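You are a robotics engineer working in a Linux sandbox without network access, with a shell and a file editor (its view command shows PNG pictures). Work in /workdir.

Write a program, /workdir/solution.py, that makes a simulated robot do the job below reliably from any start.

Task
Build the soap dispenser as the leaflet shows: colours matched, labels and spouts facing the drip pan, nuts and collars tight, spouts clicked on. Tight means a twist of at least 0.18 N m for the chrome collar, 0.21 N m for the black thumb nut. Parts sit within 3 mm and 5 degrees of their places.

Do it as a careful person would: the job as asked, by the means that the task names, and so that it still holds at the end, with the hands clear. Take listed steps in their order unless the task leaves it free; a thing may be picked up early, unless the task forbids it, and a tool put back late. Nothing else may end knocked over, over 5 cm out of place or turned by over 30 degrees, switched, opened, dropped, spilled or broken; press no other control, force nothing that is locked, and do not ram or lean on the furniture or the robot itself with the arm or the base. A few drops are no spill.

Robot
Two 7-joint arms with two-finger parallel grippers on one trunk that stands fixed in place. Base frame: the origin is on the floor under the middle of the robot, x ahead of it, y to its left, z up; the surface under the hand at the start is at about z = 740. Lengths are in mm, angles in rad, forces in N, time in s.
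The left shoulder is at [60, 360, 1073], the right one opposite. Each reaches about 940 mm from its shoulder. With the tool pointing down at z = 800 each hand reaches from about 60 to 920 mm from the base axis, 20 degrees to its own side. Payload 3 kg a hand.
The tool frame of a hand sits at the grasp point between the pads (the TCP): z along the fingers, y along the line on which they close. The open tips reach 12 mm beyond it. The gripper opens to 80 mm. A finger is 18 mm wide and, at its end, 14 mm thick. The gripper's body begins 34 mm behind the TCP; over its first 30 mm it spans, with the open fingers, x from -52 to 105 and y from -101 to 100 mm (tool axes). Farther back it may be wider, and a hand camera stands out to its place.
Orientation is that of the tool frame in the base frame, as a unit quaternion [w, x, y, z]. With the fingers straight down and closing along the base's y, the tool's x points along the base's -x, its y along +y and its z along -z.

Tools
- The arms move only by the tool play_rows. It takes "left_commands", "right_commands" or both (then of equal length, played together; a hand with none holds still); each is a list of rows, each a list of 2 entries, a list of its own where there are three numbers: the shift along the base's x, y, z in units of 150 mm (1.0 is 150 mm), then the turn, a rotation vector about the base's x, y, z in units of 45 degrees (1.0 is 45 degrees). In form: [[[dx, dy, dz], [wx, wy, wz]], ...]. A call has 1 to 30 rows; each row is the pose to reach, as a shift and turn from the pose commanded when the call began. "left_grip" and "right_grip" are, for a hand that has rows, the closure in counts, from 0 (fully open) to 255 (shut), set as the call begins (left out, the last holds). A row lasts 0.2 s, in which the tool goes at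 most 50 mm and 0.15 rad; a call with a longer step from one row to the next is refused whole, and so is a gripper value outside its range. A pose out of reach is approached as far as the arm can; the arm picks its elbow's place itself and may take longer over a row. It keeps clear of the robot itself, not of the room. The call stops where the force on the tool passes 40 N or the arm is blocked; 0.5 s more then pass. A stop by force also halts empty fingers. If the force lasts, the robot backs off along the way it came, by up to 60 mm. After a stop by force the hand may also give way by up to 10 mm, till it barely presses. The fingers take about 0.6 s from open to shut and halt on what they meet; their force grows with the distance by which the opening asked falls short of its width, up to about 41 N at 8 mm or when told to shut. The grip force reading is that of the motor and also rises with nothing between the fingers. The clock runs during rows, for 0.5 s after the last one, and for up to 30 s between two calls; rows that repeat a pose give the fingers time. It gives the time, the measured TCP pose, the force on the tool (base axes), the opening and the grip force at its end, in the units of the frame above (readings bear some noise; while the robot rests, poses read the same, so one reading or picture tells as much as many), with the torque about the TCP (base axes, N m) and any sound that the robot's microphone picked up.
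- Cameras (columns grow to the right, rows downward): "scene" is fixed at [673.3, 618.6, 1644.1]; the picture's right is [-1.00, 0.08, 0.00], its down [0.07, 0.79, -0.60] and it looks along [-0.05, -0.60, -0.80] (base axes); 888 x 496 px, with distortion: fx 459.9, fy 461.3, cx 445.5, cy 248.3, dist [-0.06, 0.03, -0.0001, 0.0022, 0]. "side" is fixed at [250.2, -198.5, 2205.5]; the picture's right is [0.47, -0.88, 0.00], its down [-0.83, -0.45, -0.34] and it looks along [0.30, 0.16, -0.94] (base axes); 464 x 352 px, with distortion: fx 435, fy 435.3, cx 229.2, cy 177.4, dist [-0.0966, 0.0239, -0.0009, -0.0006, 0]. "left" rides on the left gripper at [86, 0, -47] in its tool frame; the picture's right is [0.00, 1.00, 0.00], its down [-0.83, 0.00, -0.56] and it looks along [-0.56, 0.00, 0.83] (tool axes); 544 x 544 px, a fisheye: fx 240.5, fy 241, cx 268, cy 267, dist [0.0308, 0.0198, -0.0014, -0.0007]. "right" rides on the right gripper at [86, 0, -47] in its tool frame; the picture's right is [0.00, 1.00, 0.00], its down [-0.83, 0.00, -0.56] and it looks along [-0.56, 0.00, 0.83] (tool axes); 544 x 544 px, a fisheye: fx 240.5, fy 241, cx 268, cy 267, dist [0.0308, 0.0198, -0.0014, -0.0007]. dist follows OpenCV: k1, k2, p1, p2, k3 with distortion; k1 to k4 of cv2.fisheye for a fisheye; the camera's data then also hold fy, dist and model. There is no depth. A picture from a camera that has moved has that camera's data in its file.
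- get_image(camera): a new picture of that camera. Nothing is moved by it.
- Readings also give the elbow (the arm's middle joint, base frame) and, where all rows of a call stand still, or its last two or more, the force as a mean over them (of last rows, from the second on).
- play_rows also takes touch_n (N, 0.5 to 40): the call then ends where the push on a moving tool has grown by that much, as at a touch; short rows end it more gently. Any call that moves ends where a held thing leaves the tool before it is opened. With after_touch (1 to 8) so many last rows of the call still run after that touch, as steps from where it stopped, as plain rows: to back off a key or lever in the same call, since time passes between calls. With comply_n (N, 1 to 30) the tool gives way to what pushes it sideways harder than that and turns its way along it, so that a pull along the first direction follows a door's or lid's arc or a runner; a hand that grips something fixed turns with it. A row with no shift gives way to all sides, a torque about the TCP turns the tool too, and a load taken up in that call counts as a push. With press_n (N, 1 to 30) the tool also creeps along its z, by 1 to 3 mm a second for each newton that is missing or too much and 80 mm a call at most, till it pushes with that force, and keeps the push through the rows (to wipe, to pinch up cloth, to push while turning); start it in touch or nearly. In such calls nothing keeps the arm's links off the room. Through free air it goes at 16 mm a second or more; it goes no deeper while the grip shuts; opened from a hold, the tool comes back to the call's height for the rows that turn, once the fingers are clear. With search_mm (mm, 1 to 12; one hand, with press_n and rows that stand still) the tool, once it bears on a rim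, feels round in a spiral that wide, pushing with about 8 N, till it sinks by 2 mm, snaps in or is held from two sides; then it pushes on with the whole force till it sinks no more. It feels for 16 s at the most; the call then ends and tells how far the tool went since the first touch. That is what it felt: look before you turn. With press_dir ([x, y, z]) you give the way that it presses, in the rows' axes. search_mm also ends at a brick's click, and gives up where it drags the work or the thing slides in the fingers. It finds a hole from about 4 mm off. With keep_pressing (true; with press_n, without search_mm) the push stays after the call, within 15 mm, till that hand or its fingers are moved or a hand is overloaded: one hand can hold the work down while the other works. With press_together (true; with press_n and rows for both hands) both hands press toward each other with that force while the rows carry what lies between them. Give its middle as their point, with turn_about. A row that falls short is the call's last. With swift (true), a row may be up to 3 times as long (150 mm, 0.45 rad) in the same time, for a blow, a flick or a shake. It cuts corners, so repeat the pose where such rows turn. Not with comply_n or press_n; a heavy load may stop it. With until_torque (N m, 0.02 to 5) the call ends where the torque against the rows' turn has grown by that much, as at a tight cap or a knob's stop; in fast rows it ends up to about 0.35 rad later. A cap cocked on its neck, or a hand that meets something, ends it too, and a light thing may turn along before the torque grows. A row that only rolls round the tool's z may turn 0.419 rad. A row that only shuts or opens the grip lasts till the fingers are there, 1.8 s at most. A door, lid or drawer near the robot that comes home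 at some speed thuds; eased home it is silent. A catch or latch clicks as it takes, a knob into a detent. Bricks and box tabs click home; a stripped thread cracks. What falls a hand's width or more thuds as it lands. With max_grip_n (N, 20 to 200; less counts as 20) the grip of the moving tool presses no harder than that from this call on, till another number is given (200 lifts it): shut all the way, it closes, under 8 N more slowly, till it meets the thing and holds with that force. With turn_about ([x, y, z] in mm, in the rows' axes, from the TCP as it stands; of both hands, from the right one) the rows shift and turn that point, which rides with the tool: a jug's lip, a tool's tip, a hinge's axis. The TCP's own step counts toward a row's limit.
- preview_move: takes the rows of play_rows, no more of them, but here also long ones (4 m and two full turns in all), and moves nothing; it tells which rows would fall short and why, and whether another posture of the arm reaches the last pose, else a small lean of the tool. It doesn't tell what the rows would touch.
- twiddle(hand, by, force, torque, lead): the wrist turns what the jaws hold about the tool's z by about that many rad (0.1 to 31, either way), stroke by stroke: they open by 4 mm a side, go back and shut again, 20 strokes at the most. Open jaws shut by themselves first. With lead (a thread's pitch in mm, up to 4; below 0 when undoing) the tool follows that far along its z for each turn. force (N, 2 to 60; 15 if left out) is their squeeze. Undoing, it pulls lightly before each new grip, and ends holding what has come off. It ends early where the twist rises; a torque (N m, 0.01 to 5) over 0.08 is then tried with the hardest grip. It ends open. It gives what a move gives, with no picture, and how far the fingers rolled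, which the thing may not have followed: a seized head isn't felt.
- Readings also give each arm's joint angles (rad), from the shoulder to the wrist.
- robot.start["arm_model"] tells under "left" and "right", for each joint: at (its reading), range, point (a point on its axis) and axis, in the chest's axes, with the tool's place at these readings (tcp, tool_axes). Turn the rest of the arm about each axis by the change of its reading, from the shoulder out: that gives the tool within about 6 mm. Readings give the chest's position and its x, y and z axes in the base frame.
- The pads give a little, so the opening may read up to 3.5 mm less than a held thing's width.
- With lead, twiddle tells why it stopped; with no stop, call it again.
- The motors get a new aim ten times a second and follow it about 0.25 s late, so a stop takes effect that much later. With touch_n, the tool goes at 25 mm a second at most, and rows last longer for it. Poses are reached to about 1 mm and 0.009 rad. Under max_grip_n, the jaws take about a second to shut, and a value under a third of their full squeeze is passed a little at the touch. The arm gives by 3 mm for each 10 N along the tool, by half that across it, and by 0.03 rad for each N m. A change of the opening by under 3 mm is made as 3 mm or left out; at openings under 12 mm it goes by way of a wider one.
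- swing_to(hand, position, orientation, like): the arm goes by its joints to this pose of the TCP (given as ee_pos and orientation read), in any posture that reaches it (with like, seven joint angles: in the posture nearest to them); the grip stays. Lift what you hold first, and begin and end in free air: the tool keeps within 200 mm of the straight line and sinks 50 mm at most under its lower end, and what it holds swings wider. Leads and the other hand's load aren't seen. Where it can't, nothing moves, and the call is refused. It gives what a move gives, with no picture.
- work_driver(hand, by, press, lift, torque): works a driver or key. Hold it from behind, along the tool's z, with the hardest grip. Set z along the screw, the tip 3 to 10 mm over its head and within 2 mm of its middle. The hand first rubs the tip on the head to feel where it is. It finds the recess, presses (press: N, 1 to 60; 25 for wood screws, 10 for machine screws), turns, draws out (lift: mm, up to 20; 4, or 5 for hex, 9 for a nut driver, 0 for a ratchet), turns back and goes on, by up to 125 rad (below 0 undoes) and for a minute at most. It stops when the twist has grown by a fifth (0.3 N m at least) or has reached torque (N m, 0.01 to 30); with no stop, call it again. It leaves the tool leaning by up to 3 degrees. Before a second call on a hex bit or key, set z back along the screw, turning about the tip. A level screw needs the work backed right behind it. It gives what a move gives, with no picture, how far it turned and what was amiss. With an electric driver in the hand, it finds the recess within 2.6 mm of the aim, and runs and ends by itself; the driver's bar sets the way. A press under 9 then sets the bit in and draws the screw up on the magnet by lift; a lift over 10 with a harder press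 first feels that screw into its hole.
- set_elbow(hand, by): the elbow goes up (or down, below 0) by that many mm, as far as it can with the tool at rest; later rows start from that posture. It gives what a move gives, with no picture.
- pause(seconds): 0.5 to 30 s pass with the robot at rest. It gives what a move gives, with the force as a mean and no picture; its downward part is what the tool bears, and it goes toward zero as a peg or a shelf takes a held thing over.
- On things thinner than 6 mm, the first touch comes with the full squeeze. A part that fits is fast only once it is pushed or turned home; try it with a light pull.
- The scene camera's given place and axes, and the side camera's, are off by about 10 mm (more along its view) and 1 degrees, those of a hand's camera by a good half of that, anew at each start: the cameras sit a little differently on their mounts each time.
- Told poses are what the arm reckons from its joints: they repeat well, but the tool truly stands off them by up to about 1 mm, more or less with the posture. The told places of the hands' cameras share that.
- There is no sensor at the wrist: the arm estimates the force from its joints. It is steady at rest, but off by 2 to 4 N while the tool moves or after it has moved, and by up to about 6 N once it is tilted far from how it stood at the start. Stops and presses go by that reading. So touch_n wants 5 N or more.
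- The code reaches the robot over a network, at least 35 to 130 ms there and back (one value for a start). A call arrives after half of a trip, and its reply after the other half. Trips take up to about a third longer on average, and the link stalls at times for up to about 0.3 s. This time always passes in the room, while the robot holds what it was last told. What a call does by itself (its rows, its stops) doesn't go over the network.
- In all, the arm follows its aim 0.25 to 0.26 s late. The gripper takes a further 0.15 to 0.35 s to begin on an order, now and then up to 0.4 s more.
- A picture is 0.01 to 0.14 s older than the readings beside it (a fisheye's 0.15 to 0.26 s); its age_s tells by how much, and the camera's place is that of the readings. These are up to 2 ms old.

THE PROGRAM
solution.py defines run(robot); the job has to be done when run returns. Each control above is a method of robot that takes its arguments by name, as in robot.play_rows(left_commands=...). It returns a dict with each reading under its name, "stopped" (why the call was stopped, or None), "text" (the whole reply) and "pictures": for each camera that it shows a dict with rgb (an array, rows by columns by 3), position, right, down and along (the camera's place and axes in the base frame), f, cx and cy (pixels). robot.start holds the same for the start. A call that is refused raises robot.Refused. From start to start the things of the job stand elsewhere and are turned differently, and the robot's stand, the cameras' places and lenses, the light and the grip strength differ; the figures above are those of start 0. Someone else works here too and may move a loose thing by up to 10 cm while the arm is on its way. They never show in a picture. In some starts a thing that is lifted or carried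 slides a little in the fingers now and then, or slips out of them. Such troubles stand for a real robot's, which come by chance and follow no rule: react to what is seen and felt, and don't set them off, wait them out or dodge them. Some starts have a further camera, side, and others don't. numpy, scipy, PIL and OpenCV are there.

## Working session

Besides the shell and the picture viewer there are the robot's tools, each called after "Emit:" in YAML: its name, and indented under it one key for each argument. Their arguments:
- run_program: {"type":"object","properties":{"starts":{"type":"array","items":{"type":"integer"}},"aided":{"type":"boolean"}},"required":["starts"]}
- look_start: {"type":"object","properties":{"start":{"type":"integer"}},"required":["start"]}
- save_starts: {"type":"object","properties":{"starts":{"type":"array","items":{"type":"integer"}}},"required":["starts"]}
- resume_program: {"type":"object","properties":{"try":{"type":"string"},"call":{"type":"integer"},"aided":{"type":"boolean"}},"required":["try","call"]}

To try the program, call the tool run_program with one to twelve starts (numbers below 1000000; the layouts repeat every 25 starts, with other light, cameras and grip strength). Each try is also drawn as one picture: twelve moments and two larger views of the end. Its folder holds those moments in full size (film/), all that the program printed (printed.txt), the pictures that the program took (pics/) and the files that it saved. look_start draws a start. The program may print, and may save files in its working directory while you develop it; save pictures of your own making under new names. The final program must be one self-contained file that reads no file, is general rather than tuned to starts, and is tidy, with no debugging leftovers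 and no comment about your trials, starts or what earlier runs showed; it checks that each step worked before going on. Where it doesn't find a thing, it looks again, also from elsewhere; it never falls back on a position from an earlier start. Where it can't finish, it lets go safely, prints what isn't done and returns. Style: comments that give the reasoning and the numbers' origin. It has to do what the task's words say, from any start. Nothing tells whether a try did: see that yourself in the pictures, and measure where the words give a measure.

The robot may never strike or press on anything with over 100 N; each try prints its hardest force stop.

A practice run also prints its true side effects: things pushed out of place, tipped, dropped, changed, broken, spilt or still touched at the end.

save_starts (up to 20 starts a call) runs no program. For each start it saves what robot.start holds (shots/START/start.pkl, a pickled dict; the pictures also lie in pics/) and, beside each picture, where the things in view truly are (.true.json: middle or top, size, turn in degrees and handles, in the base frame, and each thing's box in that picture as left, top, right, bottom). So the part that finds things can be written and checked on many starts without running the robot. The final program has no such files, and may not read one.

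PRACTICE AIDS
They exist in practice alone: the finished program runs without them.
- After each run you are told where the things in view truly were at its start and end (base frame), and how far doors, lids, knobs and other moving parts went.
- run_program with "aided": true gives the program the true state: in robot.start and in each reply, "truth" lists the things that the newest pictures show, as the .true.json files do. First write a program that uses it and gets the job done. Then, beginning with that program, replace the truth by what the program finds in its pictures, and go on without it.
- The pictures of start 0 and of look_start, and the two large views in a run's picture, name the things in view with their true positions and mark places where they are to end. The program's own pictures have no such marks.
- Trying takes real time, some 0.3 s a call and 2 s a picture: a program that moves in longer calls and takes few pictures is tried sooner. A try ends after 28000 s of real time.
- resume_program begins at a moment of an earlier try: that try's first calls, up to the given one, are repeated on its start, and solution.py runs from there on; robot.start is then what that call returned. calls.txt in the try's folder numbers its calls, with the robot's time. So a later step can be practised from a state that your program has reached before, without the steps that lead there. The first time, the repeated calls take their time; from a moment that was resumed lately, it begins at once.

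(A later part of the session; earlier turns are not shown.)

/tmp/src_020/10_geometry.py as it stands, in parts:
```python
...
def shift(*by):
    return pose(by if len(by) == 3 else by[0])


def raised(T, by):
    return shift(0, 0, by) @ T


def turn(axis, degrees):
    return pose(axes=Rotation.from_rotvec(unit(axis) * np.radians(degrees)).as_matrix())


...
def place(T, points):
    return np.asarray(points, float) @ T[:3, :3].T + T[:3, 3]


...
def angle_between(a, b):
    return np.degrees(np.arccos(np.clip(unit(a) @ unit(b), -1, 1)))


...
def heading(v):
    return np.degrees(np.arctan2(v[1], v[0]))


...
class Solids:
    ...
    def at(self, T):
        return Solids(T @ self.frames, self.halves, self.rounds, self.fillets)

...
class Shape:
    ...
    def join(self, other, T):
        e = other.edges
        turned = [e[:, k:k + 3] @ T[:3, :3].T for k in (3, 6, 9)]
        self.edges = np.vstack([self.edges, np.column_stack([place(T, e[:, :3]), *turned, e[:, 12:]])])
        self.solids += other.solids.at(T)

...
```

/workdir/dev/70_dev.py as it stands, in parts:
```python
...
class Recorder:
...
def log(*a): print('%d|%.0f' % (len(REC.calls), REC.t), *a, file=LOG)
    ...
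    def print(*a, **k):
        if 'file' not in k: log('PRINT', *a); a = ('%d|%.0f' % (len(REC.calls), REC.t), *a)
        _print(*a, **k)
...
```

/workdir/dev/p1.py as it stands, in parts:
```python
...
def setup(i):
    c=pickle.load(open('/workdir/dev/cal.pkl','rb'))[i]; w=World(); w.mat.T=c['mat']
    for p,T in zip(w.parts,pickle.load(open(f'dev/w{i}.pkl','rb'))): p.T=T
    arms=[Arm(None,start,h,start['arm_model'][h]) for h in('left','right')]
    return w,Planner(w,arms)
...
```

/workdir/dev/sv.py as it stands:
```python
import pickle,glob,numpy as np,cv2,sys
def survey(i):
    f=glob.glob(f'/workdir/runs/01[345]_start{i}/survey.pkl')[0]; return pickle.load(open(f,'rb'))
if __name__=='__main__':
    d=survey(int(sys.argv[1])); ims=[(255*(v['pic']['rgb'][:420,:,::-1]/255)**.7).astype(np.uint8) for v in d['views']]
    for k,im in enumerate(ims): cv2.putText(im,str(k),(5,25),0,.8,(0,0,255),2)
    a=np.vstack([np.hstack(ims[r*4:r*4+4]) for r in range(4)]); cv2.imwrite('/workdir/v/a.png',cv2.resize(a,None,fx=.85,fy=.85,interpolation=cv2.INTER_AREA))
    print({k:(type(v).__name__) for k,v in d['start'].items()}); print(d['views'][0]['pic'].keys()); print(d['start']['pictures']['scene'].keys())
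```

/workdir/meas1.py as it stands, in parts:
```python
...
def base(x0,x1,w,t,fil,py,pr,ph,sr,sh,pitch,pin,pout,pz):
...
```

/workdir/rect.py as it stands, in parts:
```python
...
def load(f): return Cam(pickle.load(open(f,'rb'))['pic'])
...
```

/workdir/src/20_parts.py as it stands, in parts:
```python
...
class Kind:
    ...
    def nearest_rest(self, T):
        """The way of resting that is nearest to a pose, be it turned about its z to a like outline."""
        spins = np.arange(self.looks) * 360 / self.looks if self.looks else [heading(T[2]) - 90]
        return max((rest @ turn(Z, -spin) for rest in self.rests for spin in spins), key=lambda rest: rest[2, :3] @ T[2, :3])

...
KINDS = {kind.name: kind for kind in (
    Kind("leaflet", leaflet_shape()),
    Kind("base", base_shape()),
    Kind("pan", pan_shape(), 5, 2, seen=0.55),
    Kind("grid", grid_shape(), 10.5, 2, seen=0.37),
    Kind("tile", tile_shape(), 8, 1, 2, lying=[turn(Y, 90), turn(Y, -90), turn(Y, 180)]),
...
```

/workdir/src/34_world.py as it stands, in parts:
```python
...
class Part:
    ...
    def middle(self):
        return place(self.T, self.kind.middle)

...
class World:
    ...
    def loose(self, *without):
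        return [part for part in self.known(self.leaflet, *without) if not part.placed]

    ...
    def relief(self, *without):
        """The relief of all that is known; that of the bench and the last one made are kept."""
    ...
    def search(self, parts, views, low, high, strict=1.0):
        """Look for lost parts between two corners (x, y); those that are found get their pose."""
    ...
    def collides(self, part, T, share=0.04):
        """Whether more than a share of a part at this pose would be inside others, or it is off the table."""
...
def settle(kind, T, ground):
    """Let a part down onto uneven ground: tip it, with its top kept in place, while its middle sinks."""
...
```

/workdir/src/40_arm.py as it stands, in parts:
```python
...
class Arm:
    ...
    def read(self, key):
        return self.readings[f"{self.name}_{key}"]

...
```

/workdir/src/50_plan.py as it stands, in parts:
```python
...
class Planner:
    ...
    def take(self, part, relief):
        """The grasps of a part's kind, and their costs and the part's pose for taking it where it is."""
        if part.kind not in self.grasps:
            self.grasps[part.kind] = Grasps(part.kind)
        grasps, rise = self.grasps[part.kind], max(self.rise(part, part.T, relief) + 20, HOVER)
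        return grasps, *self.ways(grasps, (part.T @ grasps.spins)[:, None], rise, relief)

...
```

```bash
cd /workdir && cat > dev/e1.py <<'E'
import pickle, glob, sys, numpy as np
for f in sorted(glob.glob('runs/02[01]_*/rec.pkl')):
    r = pickle.load(open(f, 'rb'))
    y = [(c[2]['right_elbow'][1], k, c[2]['right_joint angles'][2]) for k, c in enumerate(r['calls']) if isinstance(c[2], dict) and 'right_elbow' in c[2]]
    sk = np.array([[abs(c[2][s + '_joint angles'][2]) for s in ('left', 'right')] for c in r['calls'] if isinstance(c[2], dict) and 'right_elbow' in c[2]])
    ly = max(c[2]['left_elbow'][1] for c in r['calls'] if isinstance(c[2], dict) and 'left_elbow' in c[2])
    print(f[5:-8], 'min r elbow y', min(y), 'max l', ly, 'max skew', sk.max(0), 'swings', sum(c[0] == 'swing_to' for c in r['calls']))
E
python dev/e1.py
```

```text
020_start1 min r elbow y (-402.0, 96, -0.648) max l 418.0 max skew [1.148 1.129] swings 13
020_start10 min r elbow y (-454.0, 182, 0.942) max l 418.1 max skew [0.637 0.942] swings 7
020_start13 min r elbow y (-452.9, 199, 0.937) max l 431.0 max skew [0.864 0.949] swings 13
020_start16 min r elbow y (-454.1, 142, 0.768) max l 417.1 max skew [0.602 0.768] swings 1
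020_start17 min r elbow y (-463.0, 425, 0.911) max l 418.1 max skew [0.639 1.03 ] swings 6
020_start19 min r elbow y (-529.0, 198, 0.654) max l 417.2 max skew [0.6   1.616] swings 9
020_start2 min r elbow y (-459.0, 46, 0.244) max l 421.1 max skew [0.586 1.052] swings 5
020_start20 min r elbow y (-409.1, 305, 0.433) max l 418.0 max skew [0.89  0.932] swings 22
020_start3 min r elbow y (-484.0, 204, 0.602) max l 423.8 max skew [0.677 1.166] swings 15
020_start4 min r elbow y (-419.0, 43, -0.182) max l 417.1 max skew [1.429 0.923] swings 7
020_start5 min r elbow y (-475.0, 254, 1.927) max l 461.8 max skew [0.81 1.99] swings 12
020_start6 min r elbow y (-441.1, 42, 0.25) max l 430.9 max skew [0.792 1.105] swings 21
021_start0 min r elbow y (-400.8, 60, 0.017) max l 418.1 max skew [0.625 0.737] swings 4
021_start11 min r elbow y (-433.1, 229, 0.695) max l 419.1 max skew [0.693 0.908] swings 8
021_start12 min r elbow y (-453.1, 60, 0.298) max l 419.1 max skew [0.621 0.805] swings 1
021_start14 min r elbow y (-396.9, 686, -0.166) max l 418.9 max skew [0.728 0.881] swings 9
021_start15 min r elbow y (-428.1, 786, -0.045) max l 417.9 max skew [0.951 0.747] swings 4
021_start18 min r elbow y (-418.0, 151, 0.278) max l 418.1 max skew [0.611 0.855] swings 2
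021_start21 min r elbow y (-462.0, 339, 0.901) max l 425.1 max skew [0.923 0.913] swings 12
021_start22 min r elbow y (-463.1, 344, 1.773) max l 416.9 max skew [0.592 2.119] swings 9
021_start24 min r elbow y (-409.1, 646, 0.145) max l 417.9 max skew [0.71  0.632] swings 5
021_start7 min r elbow y (-414.9, 180, 1.045) max l 463.2 max skew [0.773 1.072] swings 5
021_start8 min r elbow y (-397.9, 660, -0.155) max l 418.2 max skew [0.641 0.939] swings 4
021_start9 min r elbow y (-384.2, 5, -0.307) max l 419.1 max skew [0.682 0.532] swings 2
```

```bash
cd /workdir && python - <<'E'
import pickle
r = pickle.load(open('runs/021_start22/rec.pkl', 'rb'))
for k in list(range(318,354)):
    n, kw, q = r['calls'][k]
    if isinstance(q, dict) and 'right_elbow' in q: print(k+1, n, q['right_ee_pos'], q['right_elbow'], q['right_joint angles'], (q['stopped'] or '')[25:90])
print(r['calls'][344][2]['text'][:900])
r = pickle.load(open('runs/020_start19/rec.pkl', 'rb'))
for k in list(range(194,203)):
    n, kw, q = r['calls'][k]
    if isinstance(q, dict) and 'right_elbow' in q: print(k+1, n, q['right_ee_pos'], q['right_elbow'], q['right_joint angles'], (q['stopped'] or '')[25:90])
E
grep -n -B2 -A2 set_elbow runs/018_start3/calls.txt | cut -c1-200 | head -20; ls runs/021_start22/film
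```

```text
319 play_rows [556.6, 270.5, 819.8] [292.0, -144.1, 1152.0] [0.602, 1.11, 0.6, 1.321, -1.876, 1.016, 2.028] 
321 play_rows [556.6, 270.6, 812.6] [290.9, -141.8, 1147.0] [0.611, 1.127, 0.593, 1.306, -1.876, 1.021, 2.035] 
322 play_rows [557.5, 271.7, 755.0] [287.9, -128.0, 1105.1] [0.661, 1.253, 0.546, 1.194, -1.913, 0.997, 2.063] 
323 play_rows [557.7, 271.6, 755.2] [287.9, -128.0, 1105.1] [0.66, 1.253, 0.548, 1.194, -1.913, 0.997, 2.063] 
324 play_rows [557.6, 271.3, 770.3] [289.0, -131.0, 1116.9] [0.651, 1.216, 0.553, 1.225, -1.897, 1.002, 2.054] 
325 play_rows [636.7, -183.6, 789.2] [374.1, -360.1, 1164.0] [-0.188, 1.103, 0.803, 1.379, -0.85, 1.627, 0.003] 
327 play_rows [636.9, -184.9, 790.4] [374.0, -357.1, 1163.0] [-0.18, 1.108, 0.798, 1.363, -0.85, 1.646, -0.01] 
328 play_rows [636.7, -184.1, 770.0] [377.0, -354.9, 1153.0] [-0.166, 1.136, 0.775, 1.354, -0.855, 1.611, 0.003] and): the force on the tool changed by as much as was asked; the 
329 play_rows [636.7, -184.1, 769.9] [377.0, -354.9, 1153.0] [-0.166, 1.136, 0.775, 1.354, -0.855, 1.611, 0.003] 
330 play_rows [637.4, -183.8, 834.9] [365.0, -358.0, 1190.2] [-0.188, 1.021, 0.806, 1.388, -0.794, 1.677, -0.017] 
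331 play_rows [634.8, -185.9, 827.5] [316.2, -441.2, 1259.0] [-0.546, 0.789, 0.883, 1.963, -0.853, 0.822, 0.572] 
333 play_rows [635.4, -185.8, 819.4] [319.1, -439.9, 1255.1] [-0.534, 0.799, 0.866, 1.962, -0.869, 0.801, 0.581] 
334 play_rows [636.8, -185.8, 762.2] [341.1, -435.0, 1222.0] [-0.457, 0.901, 0.759, 1.915, -0.939, 0.726, 0.613] 
335 play_rows [636.8, -185.8, 762.3] [341.1, -435.0, 1222.0] [-0.457, 0.901, 0.759, 1.915, -0.939, 0.726, 0.613] 
336 play_rows [636.9, -185.6, 776.8] [336.0, -439.0, 1229.1] [-0.487, 0.881, 0.798, 1.927, -0.932, 0.752, 0.609] 
337 play_rows [783.4, -90.0, 900.7] [370.9, -326.9, 1168.1] [-0.087, 1.093, 0.81, 1.059, -0.744, 1.255, 0.384] 
339 play_rows [783.2, -89.9, 893.6] [372.0, -326.9, 1165.1] [-0.086, 1.101, 0.805, 1.061, -0.747, 1.246, 0.375] 
340 play_rows [784.0, -91.3, 882.9] [373.0, -329.1, 1161.9] [-0.089, 1.108, 0.796, 1.075, -0.752, 1.215, 0.38] 
341 play_rows [784.3, -90.0, 876.8] [373.0, -328.0, 1159.9] [-0.084, 1.117, 0.789, 1.073, -0.752, 1.206, 0.389] and): the force on the tool changed by as much as was asked; the 
342 play_rows [783.4, -91.4, 877.2] [372.7, -329.1, 1161.0] [-0.089, 1.112, 0.789, 1.084, -0.75, 1.203, 0.391] 
343 play_rows [783.3, -90.7, 942.2] [363.9, -326.0, 1187.1] [-0.084, 1.03, 0.806, 1.051, -0.7, 1.299, 0.368] 
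345 play_rows [563.8, -372.8, 1013.0] [124.0, -463.1, 1376.0] [-1.749, 0.34, 1.773, 2.29, -0.426, 0.96, 0.204] hand): the arm was blocked; the commanded pose is now the measure
346 play_rows [562.8, -372.1, 1014.1] [122.2, -452.0, 1380.1] [-1.785, 0.304, 1.806, 2.293, -0.389, 0.949, 0.173] and): the arm was blocked (forearm on something outside); the com
347 play_rows [553.9, -383.8, 1016.3] [111.2, -450.1, 1383.0] [-1.906, 0.3, 1.901, 2.32, -0.374, 0.949, 0.154] and): the arm was blocked (forearm on something outside); the com
348 play_rows [544.6, -394.9, 1018.7] [99.9, -451.1, 1384.0] [-2.018, 0.309, 1.988, 2.344, -0.37, 0.953, 0.14] and): the arm was blocked (forearm on something outside); the com
349 play_rows [536.3, -406.2, 1022.8] [90.0, -450.9, 1385.1] [-2.119, 0.319, 2.065, 2.361, -0.365, 0.963, 0.133] and): the arm was blocked (forearm on something outside); the com
350 play_rows [526.8, -417.9, 1024.8] [78.7, -452.9, 1385.0] [-2.199, 0.337, 2.117, 2.381, -0.368, 0.974, 0.131] and): the arm was blocked (forearm on something outside); the com
351 play_rows [521.8, -427.4, 1027.5] [72.1, -460.1, 1383.9] [-2.222, 0.365, 2.119, 2.388, -0.386, 0.986, 0.143] and): the arm was blocked (forearm on something outside); the com
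352 swing_to [521.7, -427.5, 1027.1] [84.1, -342.0, 1398.2] [-0.485, -0.201, 0.335, 2.405, 0.073, 0.923, -0.209] 
353 play_rows [783.4, -90.1, 921.3] [361.0, -309.8, 1188.9] [0.009, 0.991, 0.611, 1.063, -0.538, 1.229, -2.756] 
t: 641.9
left_ee_pos: [521.3, 671.3, 1031.1]
left_orientation: [0.0, -0.001, 1.0, 0.0]
left_wrist_force: [-1.3, 1.1, 0.0]
left_ft_torque: [-0.01, 0.01, 0.05]
left_finger_gap: 36.9
left_finger_force: 0.1
left_joint angles: [-0.464, 0.065, -0.131, 2.094, 0.01, 0.983, -0.599]
left_elbow: [146.0, 415.0, 1383.1]
right_ee_pos: [563.8, -372.8, 1013.0]
right_orientation: [0.004, -0.043, 0.999, -0.007]
right_wrist_force: [2.1, -1.3, -0.6]
right_ft_torque: [0.2, 0.19, -0.13]
right_finger_gap: 38.6
right_finger_force: 0.0
right_joint angles: [-1.749, 0.34, 1.773, 2.29, -0.426, 0.96, 0.204]
right_elbow: [124.0, -463.1, 1376.0]
right joints allow a turn about the tool's z of: [2.094, -4.363]
the right forearm leant on something, up to 73 N
chest position: [0.5, 0.3, 1073.1]
chest axes: [[1.0, -0.0002, -0.0005], [0.0002, 1.0, -0.0005], [0.0005, 0.0005, 1.0]]
stops so far: 1
stopped in row 10 (right ha
196 play_rows [689.8, -419.1, 839.7] [266.0, -515.9, 1273.0] [-0.862, 0.709, 0.724, 2.028, 0.056, 0.417, -1.384] 
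198 play_rows [689.8, -419.6, 830.4] [268.9, -520.1, 1265.9] [-0.862, 0.733, 0.721, 2.021, 0.054, 0.405, -1.395] 
199 play_rows [690.5, -419.3, 774.0] [291.1, -529.0, 1230.0] [-0.806, 0.857, 0.654, 1.977, 0.017, 0.328, -1.414] 
200 play_rows [690.5, -419.3, 773.5] [291.0, -528.0, 1230.4] [-0.806, 0.857, 0.654, 1.977, 0.017, 0.328, -1.414] 
201 play_rows [690.1, -419.5, 787.9] [286.1, -526.0, 1240.0] [-0.817, 0.824, 0.668, 1.99, 0.024, 0.353, -1.403] 
202 play_rows [695.1, -407.6, 796.8] [333.9, -341.1, 1248.9] [0.093, 0.745, -0.073, 1.71, -0.55, 0.92, -0.592] 
38-38 55.1 s play_rows
39-39 55.2 s get_image
40:40 86.1 s set_elbow
41-41 87.6 s swing_to
42:42 88.8 s set_elbow
43-43 94.0 s play_rows
44-44 94.8 s swing_to
00_0s.png
01_35s.png
02_102s.png
03_152s.png
04_220s.png
05_321s.png
06_401s.png
07_557s.png
08_773s.png
09_953s.png
10_1121s.png
11_1269s.png
```

View /workdir/runs/021_start22/film.png

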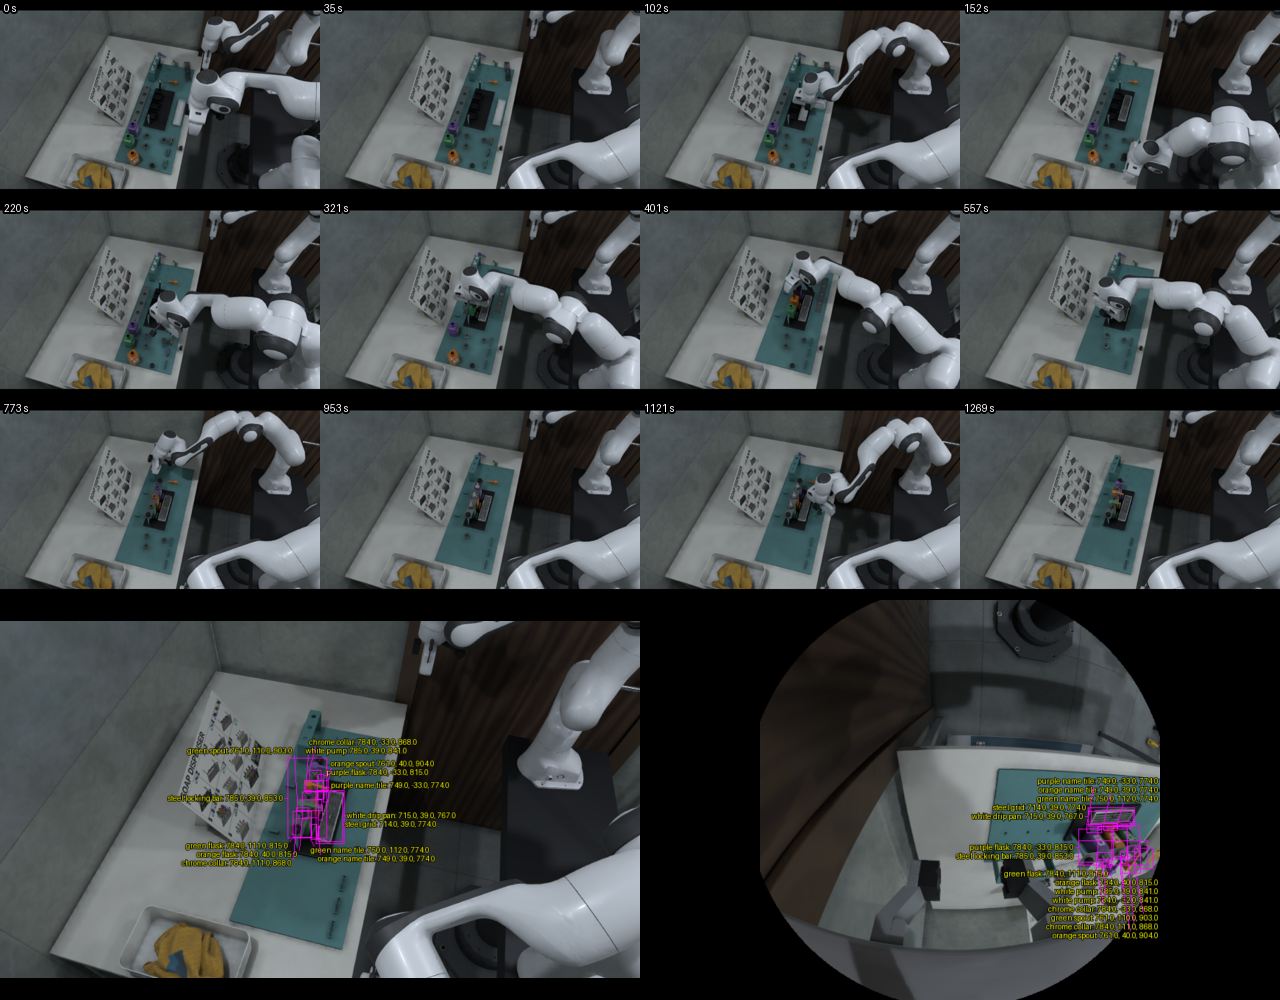

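```bash
cd /workdir && ls runs/021_start22/pics | head -5; ls shots/22/pics; python - <<'E'
import pickle
r = pickle.load(open('runs/018_start3/rec.pkl', 'rb'))
for k in list(range(36,45)):
    n, kw, q = r['calls'][k]
    if isinstance(q, dict) and 'right_elbow' in q: print(k+1, n, q['t'], kw if n!='play_rows' else '', q['left_elbow'], q['left_joint angles'], q['right_elbow'], q['right_joint angles'], (q['stopped'] or '')[:120])
    else: print(k+1,n, q if isinstance(q,str) else '')
E
grep -l "leant on" runs/*/rec.pkl
```

```text
000_left.json
000_left.png
000_right.json
000_right.png
000_scene.json
000_left.json
000_left.png
000_left.true.json
000_right.json
000_right.png
000_right.true.json
000_scene.json
000_scene.png
000_scene.true.json
000_side.json
000_side.png
000_side.true.json
37 get_image 
38 play_rows 55.1  [43.0, 311.0, 1394.9] [-0.574, -0.361, 0.398, 2.567, 0.18, 0.916, -0.311] [300.0, -380.1, 1294.0] [-0.251, 0.597, 0.508, 1.522, -0.307, 1.105, -2.817] 
39 get_image 
40 set_elbow 86.1 {'hand': 'left', 'by': 300} [43.0, 311.0, 1394.9] [-0.574, -0.361, 0.398, 2.567, 0.18, 0.916, -0.311] [300.0, -380.1, 1294.0] [-0.251, 0.595, 0.508, 1.522, -0.307, 1.105, -2.817] 
41 swing_to 87.6 {'hand': 'left', 'position': [470.1, 429.6, 1020.2], 'orientation': [0.002, 0.001, 1.0, -0.002], 'like': [0, 0, 0, 2.4, 0, 0.9, 0]} [32.9, 361.0, 1398.9] [-0.113, -0.335, -0.054, 2.569, -0.019, 0.904, -0.157] [299.0, -380.1, 1294.0] [-0.251, 0.595, 0.508, 1.522, -0.307, 1.105, -2.817] 
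42 set_elbow 88.8 {'hand': 'right', 'by': 300} [32.8, 361.0, 1398.0] [-0.115, -0.337, -0.054, 2.569, -0.017, 0.904, -0.157] [295.0, -354.0, 1300.0] [-0.068, 0.553, 0.272, 1.527, -0.157, 1.084, -2.901] 
43 play_rows 94.0  [32.8, 361.0, 1398.0] [-0.115, -0.335, -0.054, 2.569, -0.017, 0.904, -0.157] [37.1, -349.8, 1399.0] [-0.223, -0.332, 0.054, 2.567, 0.023, 0.902, -0.185] 
44 swing_to 94.8 {'hand': 'right', 'position': [470.4, -430.1, 1019.4], 'orientation': [0.001, 0.001, 1.0, 0.0], 'like': [0, 0, 0, 2.4, 0, 0.9, 0]} [32.8, 361.0, 1398.0] [-0.115, -0.337, -0.054, 2.569, -0.017, 0.904, -0.157] [36.0, -350.1, 1398.8] [-0.223, -0.332, 0.052, 2.569, 0.023, 0.902, -0.185] 
45 play_rows 99.5  [32.8, 361.0, 1398.0] [-0.115, -0.335, -0.054, 2.569, -0.017, 0.904, -0.159] [297.0, -254.9, 1272.1] [0.316, 0.67, 0.319, 1.792, -0.3, 0.726, -0.449] 
runs/021_start22/rec.pkl
```

```bash
cd /workdir && cat dev/r8.py | head -20; cat dev/p1.py; grep -n "^13[0-9]|" runs/021_start21/log.txt | cut -c1-200 | head -20; python dev/r8.py 021_start21 43 44 45 47
```

```text
import sys; exec(open('/workdir/dev/rec.py').read())
# r8 run pic pic ... : raw pictures side by side
R=Replay(sys.argv[1]); pics=[k for k,c in enumerate(R.d['calls']) if c[0]=='get_image']
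ims=[list(R.reply(pics[int(n)])['pictures'].values())[0]['rgb'] for n in sys.argv[2:]]
while len(ims)%3: ims.append(ims[0]*0)
cv2.imwrite('v/a.png',np.vstack([np.hstack(ims[i:i+3]) for i in range(0,len(ims),3)])[...,::-1])
exec(open('/workdir/dev/env.py').read())
start=pickle.load(open('shots/0/start.pkl','rb'))
def setup(i):
    c=pickle.load(open('/workdir/dev/cal.pkl','rb'))[i]; w=World(); w.mat.T=c['mat']
    for p,T in zip(w.parts,pickle.load(open(f'dev/w{i}.pkl','rb'))): p.T=T
    arms=[Arm(None,start,h,start['arm_model'][h]) for h in('left','right')]
    return w,Planner(w,arms)
def desc(T): return '%.0f'%angle_between(T[:3,2],-Z)
def why(w,P,p,goal):
    g=G[p.kind]; rel=w.relief(p); o=''
    for nm,T,want in(('take',p.T,np.ones(len(g.T),bool)),('put',goal,g.fine)):
        c,_=P.ways(g,(T@g.spins)[:,None],85,rel,want,nm=='put')
        if np.isfinite(c).any(): o+=' %s ok'%nm; continue
        tools=((T@g.spins)[:,None]@g.T[want]).reshape(-1,4,4); wd=np.tile(g.width[want],len(g.spins)); op=np.tile(g.opening[want],len(g.spins)); best=None
        for arm in P.arms:
            k=np.flatnonzero(arm.reaches(tools)&(tools[:,2,2]<-.45))
            if not len(k): continue
            pts=P.hand_points(arm,tools[k],wd[k],op[k]); d=np.concatenate([pts[:,:P.fingers,2]-rel.at(pts[:,:P.fingers],2)-.1,pts[:,P.fingers:,2]-rel.at(pts[:,P.fingers:],4)-3],1); j=d.min(1).argmax(); q=pts[j,d[j].argmin()]
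            near=min(w.known(p),key=lambda x:x.solids.distance(q[None])[0]); dn=near.solids.distance(q[None])[0]
            r=(d[j].min(),arm.name[0],desc(tools[k[j]]),'fing' if d[j].argmin()<P.fingers else 'body' if d[j].argmin()<len(P.points) else 'wrist',near.name if dn<12 else 'bench',q.round())
            if best is None or r[0]>best[0]: best=r
        o+=' %s at %s t%.0f %s'%(nm,p.middle.round(),angle_between(p.T[:3,2],Z),'unreachable' if best is None else '%.1f %s %s %s %s %s'%best)
    return o+'\n'
def sim(i,verbose=False):
    w,P=setup(i); B=w.base; P.grasps=G; rng=np.random.default_rng(i); t0=time.time(); out=[]; n=0
    for f in w.flasks: f.T=f.T@turn(Z,90*rng.integers(4))
    def do(p,goal,mat=False):
        nonlocal n
        s=''
        for k in range(5):
            t=time.time(); m=P.plan(p,goal,mat); t=time.time()-t
            if m is None: s+='NONE'+why(w,P,p,goal); break
            s+='%s%s>%s%s%s '%(m.arm.name[0],desc(m.start@m.grasp),desc(m.to@m.grasp),'' if m.final else '@%d,%d'%(m.to[0,3],m.to[1,3]-B.T[1,3]),'(%.0fs)'%t if t>3 else ''); n+=1
            p.T=m.to
            if not m.final:
                rest=p.kind.nearest_rest(m.to); R=m.to@inverse(rest); p.T=about(p.middle,swing(R[:3,2],Z))@p.T; p.T=raised(p.T,748-place(p.T,p.kind.skin)[:,2].min())
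            if m.final or mat: break
        if 'NONE' in s and not mat: p.T=goal
        if verbose or 'NONE' in s or k>1 or (m.cost>9 and not mat) or 's)' in s: out.append((p.tone or '')[:1]+p.kind.name[:3]+':'+s)
    do(w.pan,B.T@shift(-70,0,0)); do(w.grid,w.pan.T@shift(0,0,4))
    for p in w.tiles: do(p,B.T@shift(-35,p.y,0))
    do(w.bar,B.T@shift(0,0,90.5),True)
    for p in w.flasks: do(p,B.T@shift(0,p.y,0))
    do(w.bar,B.T@shift(0,0,90.5))
    for p,y in zip(w.nuts,(130,-130)): do(p,B.T@shift(0,y,102.4)); p.T=B.T@shift(0,y,95.5)
    for p,f in zip(w.pumps,w.flasks): do(p,f.T@shift(0,0,111))
    for p,f in zip(w.collars,w.flasks): do(p,f.T@shift(0,0,104.5)); p.T=f.T@shift(0,0,99)
    for p,f in zip(w.spouts,w.flasks): do(p,f.T@shift(0,0,131))
    if out: print(i,'y0 %.0f'%B.T[1,3],n,'moves %.0fs'%(time.time()-t0),'| '.join(out),flush=True)
t0=time.time(); G={}
for k in GRIPS: G[KINDS[k]]=Grasps(KINDS[k])
if __name__=='__main__':
    print({k.name:len(g.T) for k,g in G.items()},time.time()-t0)
    for a in sys.argv[1:]: sim(int(a.strip('v')),'v' in a)
157:130|254     r travel 11 521.1,-529.5,1030.0 d 1.1,0.3,0.0 a0.1 F -0.7,-0.7,-0.1 Mz0.12 j-0.368 q-0.5,-0.1,0.2,0.0 g58.2/0  
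158:131|258     l travel 15 884.5,196.8,920.1 d 0.2,-0.0,0.1 a0.3 F 1.4,-1.3,-1.8 Mz0.02 j-0.065 q0.2,1.1,0.0,-0.0 g44.0/0  
159:132|258   fit approach gflask e0.67 d 0.2,0.0,-0.1 r -0.0,-0.1,0.3 tru -0.7,-0.3,-0.3 pic 37
160:133|259     l line 1 884.6,196.9,911.9 d 0.1,0.1,0.0 a0.4 F 1.9,-1.5,-2.4 Mz-0.01 j-0.070 q0.2,1.1,0.0,-0.0 g44.0/0  
161:134|262     l line 12 884.8,197.1,854.3 d 0.3,0.3,-0.6 a0.3 F 0.7,-1.1,-0.6 Mz0.16 j-0.061 q0.2,1.2,0.0,-0.0 g44.0/0  
162:135|263     l grip 1 884.8,197.1,854.5 d 0.0,-0.0,0.2 a0.1 F 0.5,-1.2,-0.6 Mz0.17 j-0.061 q0.2,1.2,0.0,-0.0 g22.8/37  
163:136|264     l line 1 884.5,197.0,868.5 d -0.3,-0.1,-1.0 a0.1 F 0.0,0.8,-1.9 Mz0.00 j-0.061 q0.2,1.1,0.0,-0.0 g22.8/37  
164:137|266     l travel 14 782.8,14.4,989.9 d 0.5,1.0,84.8 a0.3 F 0.3,-1.1,-0.4 Mz0.08 j-0.325 q0.3,0.8,0.2,-0.1 g0.0/28 7 (left hand): the held thing left the tool; the commanded p 
165:137|266 PRINT green flask: it slipped out of the fingers
166:137|266 LET_GO 
167:138|267     l grip 1 782.5,14.2,990.1 d -0.3,-0.2,0.2 a0.2 F 0.7,-1.7,-0.6 Mz0.06 j-0.325 q0.3,0.8,0.2,-0.1 g36.0/0  
168:139|269     l line 6 782.6,13.7,1054.7 d 0.1,-0.5,-0.4 a0.0 F 0.2,1.6,-1.2 Mz-0.01 j-0.323 q0.3,0.8,0.2,-0.1 g36.0/0  
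169:139|269 REVIEW 
```

View /workdir/v/a.png

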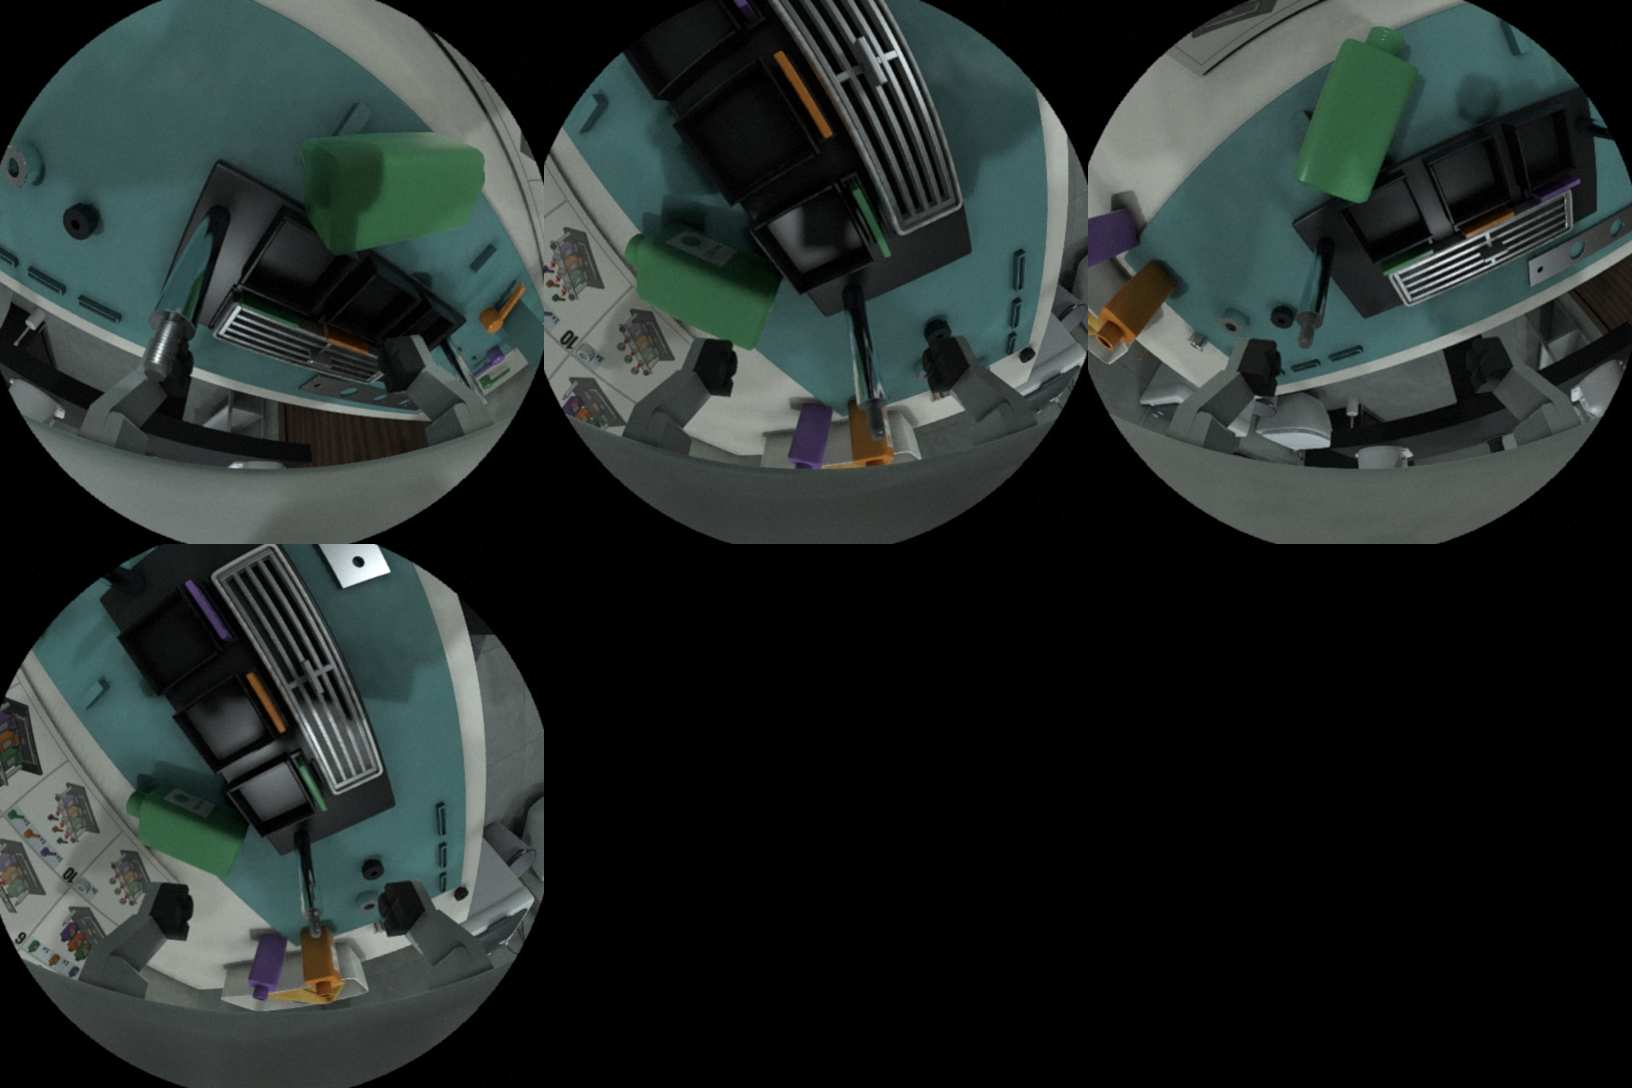

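```bash
cd /workdir && cat dev/p8.py; cat dev/p7.py | head -30; cat dev/env.py; cat dev/sub.py
```

```text
import sys; sys.argv=sys.argv[:1]
exec(open('/workdir/dev/p1.py').read())
kind=KINDS['spout']; g=G[kind]
for r in range(4):
    T=kind.rests[r]@g.T
    lean=np.degrees(np.arccos(np.clip(-T[:,2,2],-1,1)))
    low=[]
    for k in range(len(T)):
        pts=place(T[k],hand_solids(g.width[k]).only(slice(0,4)).skin(3)) if g.width[k]>60 and lean[k]<63 and g.cost[k]<1.5 else None
        if pts is not None: low.append('%.0f:%.1f'%(lean[k],pts[:,2].min()))
    print(r,' '.join(low))
import sys; sys.argv=sys.argv[:1]
exec(open('/workdir/dev/p1.py').read())
def built(w):
    B=w.base; w.pan.T=B.T@shift(-70,0,0); w.grid.T=w.pan.T@shift(0,0,4); w.bar.T=B.T@shift(0,0,90.5)
    for p in w.tiles: p.T=B.T@shift(-35,p.y,0)
    for p in w.flasks: p.T=B.T@shift(0,p.y,0)
    for p,y in zip(w.nuts,(130,-130)): p.T=B.T@shift(0,y,95.5)
    for p,f in zip(w.pumps,w.flasks): p.T=f.T@shift(0,0,111)
    for p,f in zip(w.collars,w.flasks): p.T=f.T@shift(0,0,99)
if __name__=='__main__':
  rng=np.random.default_rng(0)
  for i in (1,3,5,6,19,2,4):
    w,P=setup(i); P.grasps=G; B=w.base; built(w)
    p=w.spouts[0]; f=w.flasks[0]; goal=B.T@shift(0,f.y,131)
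    S=P.spots(p,p.kind.rests[3],w.relief(p),())
    for n in rng.permutation(len(S))[:3]:
        p.T=S[n][0]; s=''
        for k in range(5):
            t=time.time(); m=P.plan(p,goal); t=time.time()-t
            if m is None: s+='NONE %.0fs'%t+why(w,P,p,goal).strip(); break
            s+='%s w%.0f %s>%s t%.0f c%.1f (%.0fs) | '%(m.arm.name[0],m.width,desc(m.start@m.grasp),desc(m.to@m.grasp),angle_between(m.to[:3,2],Z),m.cost,t); p.T=m.to
            if m.final: break
            rest=p.kind.nearest_rest(m.to); R=m.to@inverse(rest); p.T=about(p.middle,swing(R[:3,2],Z))@p.T; p.T=raised(p.T,748-place(p.T,p.kind.skin)[:,2].min())
        print(i,s,flush=True)
import sys,time,pickle,glob,types
sys.path[:0]=['/workdir','/workdir/dev']
for f in sorted(glob.glob('/workdir/src/[1-5]*.py')): exec(compile(open(f).read(),f,'exec'))
from sv import survey
cv2.setNumThreads(1); np.set_printoptions(precision=2,suppress=True,linewidth=160)
def load_views(i):
    d=survey(i); cams={'left':Camera(),'right':Camera()}
    return d,cams,[View(v['pic'],cams[v['hand']],v['pose'],v['gap']) for v in d['views']]
def overlay(v,items,scale=4,pad=12,gamma=.7,others=Solids(),box=None):
    pts=[v.contour(sh,T,others)[1] for sh,T in items]; uv=np.concatenate(pts)
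    if not len(uv): return np.zeros((10,10,3),np.uint8)
    lo=np.maximum(uv.min(0)-pad,0).astype(int); hi=np.minimum(uv.max(0)+pad,543).astype(int)
    if box is not None: lo,hi=np.array(box[:2]),np.array(box[2:])
    if scale>20: scale=scale/max(hi-lo)
    im=(255*np.clip(v.image[lo[1]:hi[1],lo[0]:hi[0],::-1]/255,0,1)**gamma).astype(np.uint8); im=cv2.resize(im,None,fx=scale,fy=scale,interpolation=cv2.INTER_CUBIC)
    for p in uv: cv2.circle(im,tuple((((p-lo+.5)*scale-.5)*16).astype(int)),13,(0,0,255),-1,cv2.LINE_AA,4)
    return im
def mosaic(ims,W=1600):
    rows=[];cur=[]
    for i in ims:
        i=i[:,:W]
        if sum(c.shape[1]+3 for c in cur)+i.shape[1]>W and cur: rows.append(cur);cur=[]
        cur.append(i)
    rows.append(cur); out=[]
    for r in rows:
        h=max(i.shape[0] for i in r); x=np.hstack([cv2.copyMakeBorder(i,0,h-i.shape[0]+3,0,3,0) for i in r]); out.append(cv2.copyMakeBorder(x,0,0,0,max(0,W+3-x.shape[1]),0)[:,:W+3])
    return np.vstack(out)
def label(im,t):
    im=np.ascontiguousarray(im); cv2.putText(im,str(t),(3,13),0,.42,(0,0,0),3); cv2.putText(im,str(t),(3,13),0,.42,(0,255,255),1); return im
def ortho(views,z,x0,x1,y0,y1,step=1.,power=3):
    xs=np.arange(x1,x0,-step); ys=np.arange(y1,y0,-step); P=np.stack([*np.meshgrid(xs,ys,indexing='ij'),np.full((len(xs),len(ys)),z)],-1)
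    acc=0;W=1e-30
    for v in views:
        c=P[::6,::6]; m=cv2.resize(v.sees(c.reshape(-1,3),5).reshape(c.shape[:2]).astype(np.float32),P.shape[1::-1])>.99
        d=P-v.eye; r=np.linalg.norm(d,axis=-1); w=(m*(-d[...,2]/r*200/r).clip(0)**power)[...,None]
        acc=acc+w*sample(v.image,v.project(P)); W=W+w
    return (255*np.clip(acc/W/255,0,1)**.8).astype(np.uint8)[...,::-1]
def calibrated(i):
    d,cams,V=load_views(i); c=pickle.load(open('/workdir/dev/cal.pkl','rb'))[i]
    for h in cams: cams[h].mount,cams[h].drift=c['mount'][h],c['drift'][h]
    for v,e in zip(V,d['views']): v.hand=hand_solids(e['gap']).only(slice(0,5)).at(v.camera.drift@e['pose'])
    return d,c,V
def sub(f,a,b):
    f='/workdir/src/'+[x for x in __import__('os').listdir('/workdir/src') if x.startswith(str(f))][0]
    s=open(f).read(); assert s.count(a)==1,(f,a,s.count(a)); open(f,'w').write(s.replace(a,b))
```

```bash
cd /workdir && python - <<'E'
import glob,re
# all slips so far: what, where lost, where found
for f in sorted(glob.glob('runs/0*/log.txt')):
    L=open(f).read().split('\n')
    for i,l in enumerate(L):
        if 'slipped out' in l and 'PRINT' in l:
            nm=l.split('PRINT ')[1].split(':')[0]
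            s=[x for x in L[i:i+150] if 'SEARCH' in x]
            k=nm.split()[-1]
            m=re.search(r'\w?'+k+r' (None|[-\d.,]+ t\d+ e[\d.]+)',s[0]) if s else None
            b=[x for x in L if x.split(' ')[1:2]==['MAT']]
            print(f[5:-8],nm,'|',m.group(0) if m else None,'| mat',b[0].split()[3] if b else '')
E
```

```text
017_start1 grid | grid 711.9,-64.1,776.7 t2 e0.49 | mat 735.0,-65.0
017_start2 green flask | gflask 814.8,191.6,772.0 t90 e0.50 | mat 740.0,-65.0
017_start3 bar | bar None | mat 735.0,-65.0
017_start4 bar | bar 863.5,-71.2,750.5 t0 e0.32 | mat 740.0,-60.0
018_start10 pan | pan 633.4,-89.9,755.1 t0 e0.83 | mat 745.0,-5.0
018_start10 pan | pan 634.4,-91.6,755.1 t0 e0.83 | mat 745.0,-5.0
018_start4 pan | pan 634.8,-95.6,755.1 t0 e0.87 | mat 740.0,-60.0
021_start11 orange spout | ospout 645.2,79.1,759.8 t0 e0.77 | mat 745.0,-55.0
021_start14 green flask | gflask 636.4,41.9,803.8 t0 e0.59 | mat 740.0,-65.0
021_start15 bar | bar 626.0,-335.7,750.4 t0 e0.90 | mat 730.0,-115.0
021_start21 green flask | gflask 865.1,-7.7,777.3 t97 e0.58 | mat 735.0,-60.0
021_start22 orange tile | otile 627.6,244.7,762.0 t0 e0.82 | mat 745.0,35.0
```

```bash
cd /workdir && cat > dev/p9.py <<'E'
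# share of fallen poses that a hand can take: python dev/p9.py kind [n]
import sys; ARG=sys.argv[1:]; sys.argv=sys.argv[:1]
exec(open('/workdir/dev/p1.py').read())
ORDER=['pan','grid','tile','flask','bar','nut','pump','collar','spout']
def stage(w,name,k):
    B=w.base; n=ORDER.index(name)
    seats={'pan':[(w.pan,(-70,0,0))],'grid':[(w.grid,(-70,0,4))],'tile':[(p,(-35,p.y,0)) for p in w.tiles],'flask':[(p,(0,p.y,0)) for p in w.flasks],'bar':[(w.bar,(0,0,90.5))],
      'nut':[(p,(0,y,95.5)) for p,y in zip(w.nuts,(130,-130))],'pump':[(p,(0,f.y,111)) for p,f in zip(w.pumps,w.flasks)],'collar':[(p,(0,f.y,99)) for p,f in zip(w.collars,w.flasks)],'spout':[(p,(0,p.y,131)) for p in w.spouts]}
    for q in ORDER[:n]:
        for p,o in seats[q]: p.T=B.T@shift(o); p.placed=True
    k%=len(seats[name])
    for p,o in seats[name][:k]: p.T=B.T@shift(o); p.placed=True
    B.placed=True
    for p in w.loose(): p.T=None       # loose neighbours can be set aside
    return seats[name][k][0],B.T@shift(seats[name][k][1])
def samples(name,N,seed=0):
    rng=np.random.default_rng(seed); out=0
    while out<N:
        i=rng.integers(25); w,P=setup(i); P.grasps=G; p,goal=stage(w,name,rng.integers(3)); rel=w.relief(p)
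        for _ in range(6):
            rests=[r for r in p.kind.unheld if r[2,2]<.9 or name!='flask']
            x,y=rng.uniform(620,900),w.base.T[1,3]+rng.uniform(-300,300); rest=rests[rng.integers(len(rests))]
            T=shift(x,y,748)@turn(Z,rng.uniform(0,360))@shift(-place(rest,p.kind.middle)*[1,1,0])@rest
            skin=place(T,p.kind.skin); h=rel.at(skin).max()
            if h>790: continue
            T=settle(p.kind,raised(T,h-748),rel.at); p.T=T
            if w.collides(p,T) or angle_between(p.kind.nearest_rest(T)[2,:3],T[2,:3])>35: continue
            out+=1; yield w,P,p,goal
            p.T=None
if __name__=='__main__':
    name=ARG[0]; bad=[]; N=0; t0=time.time()
    for w,P,p,goal in samples(name,int(ARG[1])):
        N+=1; c=P.take(p,w.relief(p))[1].min()
        if np.isinf(c): bad.append('%.0f,%.0f,%.0f y0%.0f h%.0f t%.0f'%(p.middle[0],p.middle[1]-w.base.T[1,3],p.middle[2],w.base.T[1,3],heading(p.T[:3,2]),angle_between(p.T[:3,2],Z)))
    print(name,len(G[KINDS[name]].T),'grasps; no take',len(bad),'of',N,'%.0fs'%(time.time()-t0)); print(' | '.join(sorted(bad)))
E
(python dev/p9.py flask 200 > /tmp/a1 & python dev/p9.py nut 150 > /tmp/a2; wait; cat /tmp/a1 /tmp/a2)
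```

```text
{'pan': 234, 'grid': 664, 'tile': 392, 'flask': 1320, 'bar': 120, 'nut': 108, 'pump': 39, 'collar': 30, 'spout': 2658} 4.915854215621948
flask 1320 grasps; no take 41 of 200 32s
744,-137,803 y0-10 h-64 t108 | 747,144,788 y0-110 h85 t113 | 762,-248,774 y0-110 h72 t88 | 784,-226,772 y0-60 h-114 t90 | 791,-292,772 y0-10 h-50 t90 | 807,-100,804 y0-60 h-28 t103 | 818,11,801 y0-60 h78 t94 | 818,60,805 y0-10 h-14 t116 | 824,-1,801 y0-60 h101 t85 | 829,8,802 y0-60 h-26 t116 | 833,30,787 y0-60 h-12 t112 | 837,-99,794 y0-110 h-161 t85 | 842,-63,792 y0-110 h16 t113 | 853,20,779 y0-60 h19 t102 | 854,-143,777 y0-110 h-0 t98 | 854,167,772 y0-60 h-130 t90 | 855,101,786 y0-60 h-105 t89 | 856,-46,772 y0-9 h-97 t90 | 860,-20,772 y0-60 h-151 t90 | 860,2,783 y0-60 h34 t113 | 861,12,784 y0-110 h-37 t111 | 865,-17,772 y0-10 h-121 t90 | 867,30,772 y0-60 h164 t90 | 868,-85,782 y0-110 h-147 t83 | 874,148,777 y0-10 h88 t99 | 875,37,772 y0-60 h118 t90 | 876,-14,772 y0-9 h-139 t90 | 876,151,772 y0-60 h9 t90 | 879,149,772 y0-60 h-140 t90 | 880,-16,772 y0-110 h-128 t90 | 883,-96,785 y0-60 h65 t100 | 885,-85,782 y040 h-52 t81 | 887,-0,772 y040 h63 t90 | 890,181,772 y0-60 h83 t90 | 892,-97,785 y0-110 h-30 t93 | 892,239,772 y0-110 h-104 t90 | 893,46,777 y0-110 h-88 t97 | 895,48,777 y0-60 h-96 t97 | 896,190,772 y0-110 h-45 t90 | 898,-1,782 y0-9 h-178 t106 | 899,269,772 y0-60 h76 t90
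{'pan': 234, 'grid': 664, 'tile': 392, 'flask': 1320, 'bar': 120, 'nut': 108, 'pump': 39, 'collar': 30, 'spout': 2658} 4.942988872528076
nut 108 grasps; no take 49 of 154 29s
699,-165,761 y0-60 h160 t90 | 701,-45,785 y0-9 h75 t82 | 732,-124,767 y0-110 h130 t0 | 734,-116,767 y0-10 h-13 t180 | 742,19,800 y0-9 h55 t90 | 744,76,801 y0-10 h48 t64 | 746,175,761 y0-160 h-7 t90 | 747,57,801 y0-10 h-44 t90 | 754,-161,755 y0-60 h-37 t180 | 761,-193,761 y0-60 h17 t90 | 777,-214,770 y0-60 h69 t102 | 782,-182,755 y0-60 h19 t180 | 815,-218,755 y0-60 h-113 t0 | 819,21,781 y0-60 h-4 t24 | 820,-200,755 y0-60 h-62 t180 | 821,-132,765 y0-10 h-176 t156 | 822,41,765 y0-110 h1 t23 | 823,-247,755 y0-110 h91 t0 | 823,-250,755 y0-9 h151 t0 | 823,127,764 y040 h180 t157 | 833,68,755 y0-60 h0 t0 | 835,42,755 y040 h-101 t180 | 841,-188,755 y0-10 h-73 t180 | 846,-102,764 y0-9 h166 t24 | 850,-51,755 y0-160 h-103 t180 | 850,51,755 y0-60 h72 t180 | 851,19,755 y040 h-99 t180 | 852,14,755 y0-60 h0 t0 | 853,170,761 y0-160 h-4 t90 | 856,-46,755 y0-9 h-30 t180 | 856,-8,755 y0-160 h-99 t180 | 856,165,761 y0-10 h-130 t90 | 863,-108,766 y0-110 h-102 t24 | 867,174,755 y0-110 h-34 t0 | 868,238,761 y0-160 h-73 t90 | 869,-164,755 y0-160 h-98 t180 | 872,-95,767 y0-60 h92 t3 | 876,151,755 y0-60 h17 t180 | 876,64,755 y0-60 h0 t0 | 880,-36,755 y040 h91 t0 | 881,-141,761 y0-60 h69 t90 | 882,-83,761 y040 h136 t90 | 886,-27,761 y040 h-177 t90 | 889,-259,761 y0-110 h178 t90 | 890,106,772 y0-60 h143 t85 | 891,35,761 y0-60 h3 t90 | 894,240,761 y0-60 h127 t90 | 895,1,761 y0-9 h-121 t90 | 897,-190,755 y0-60 h20 t180
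```

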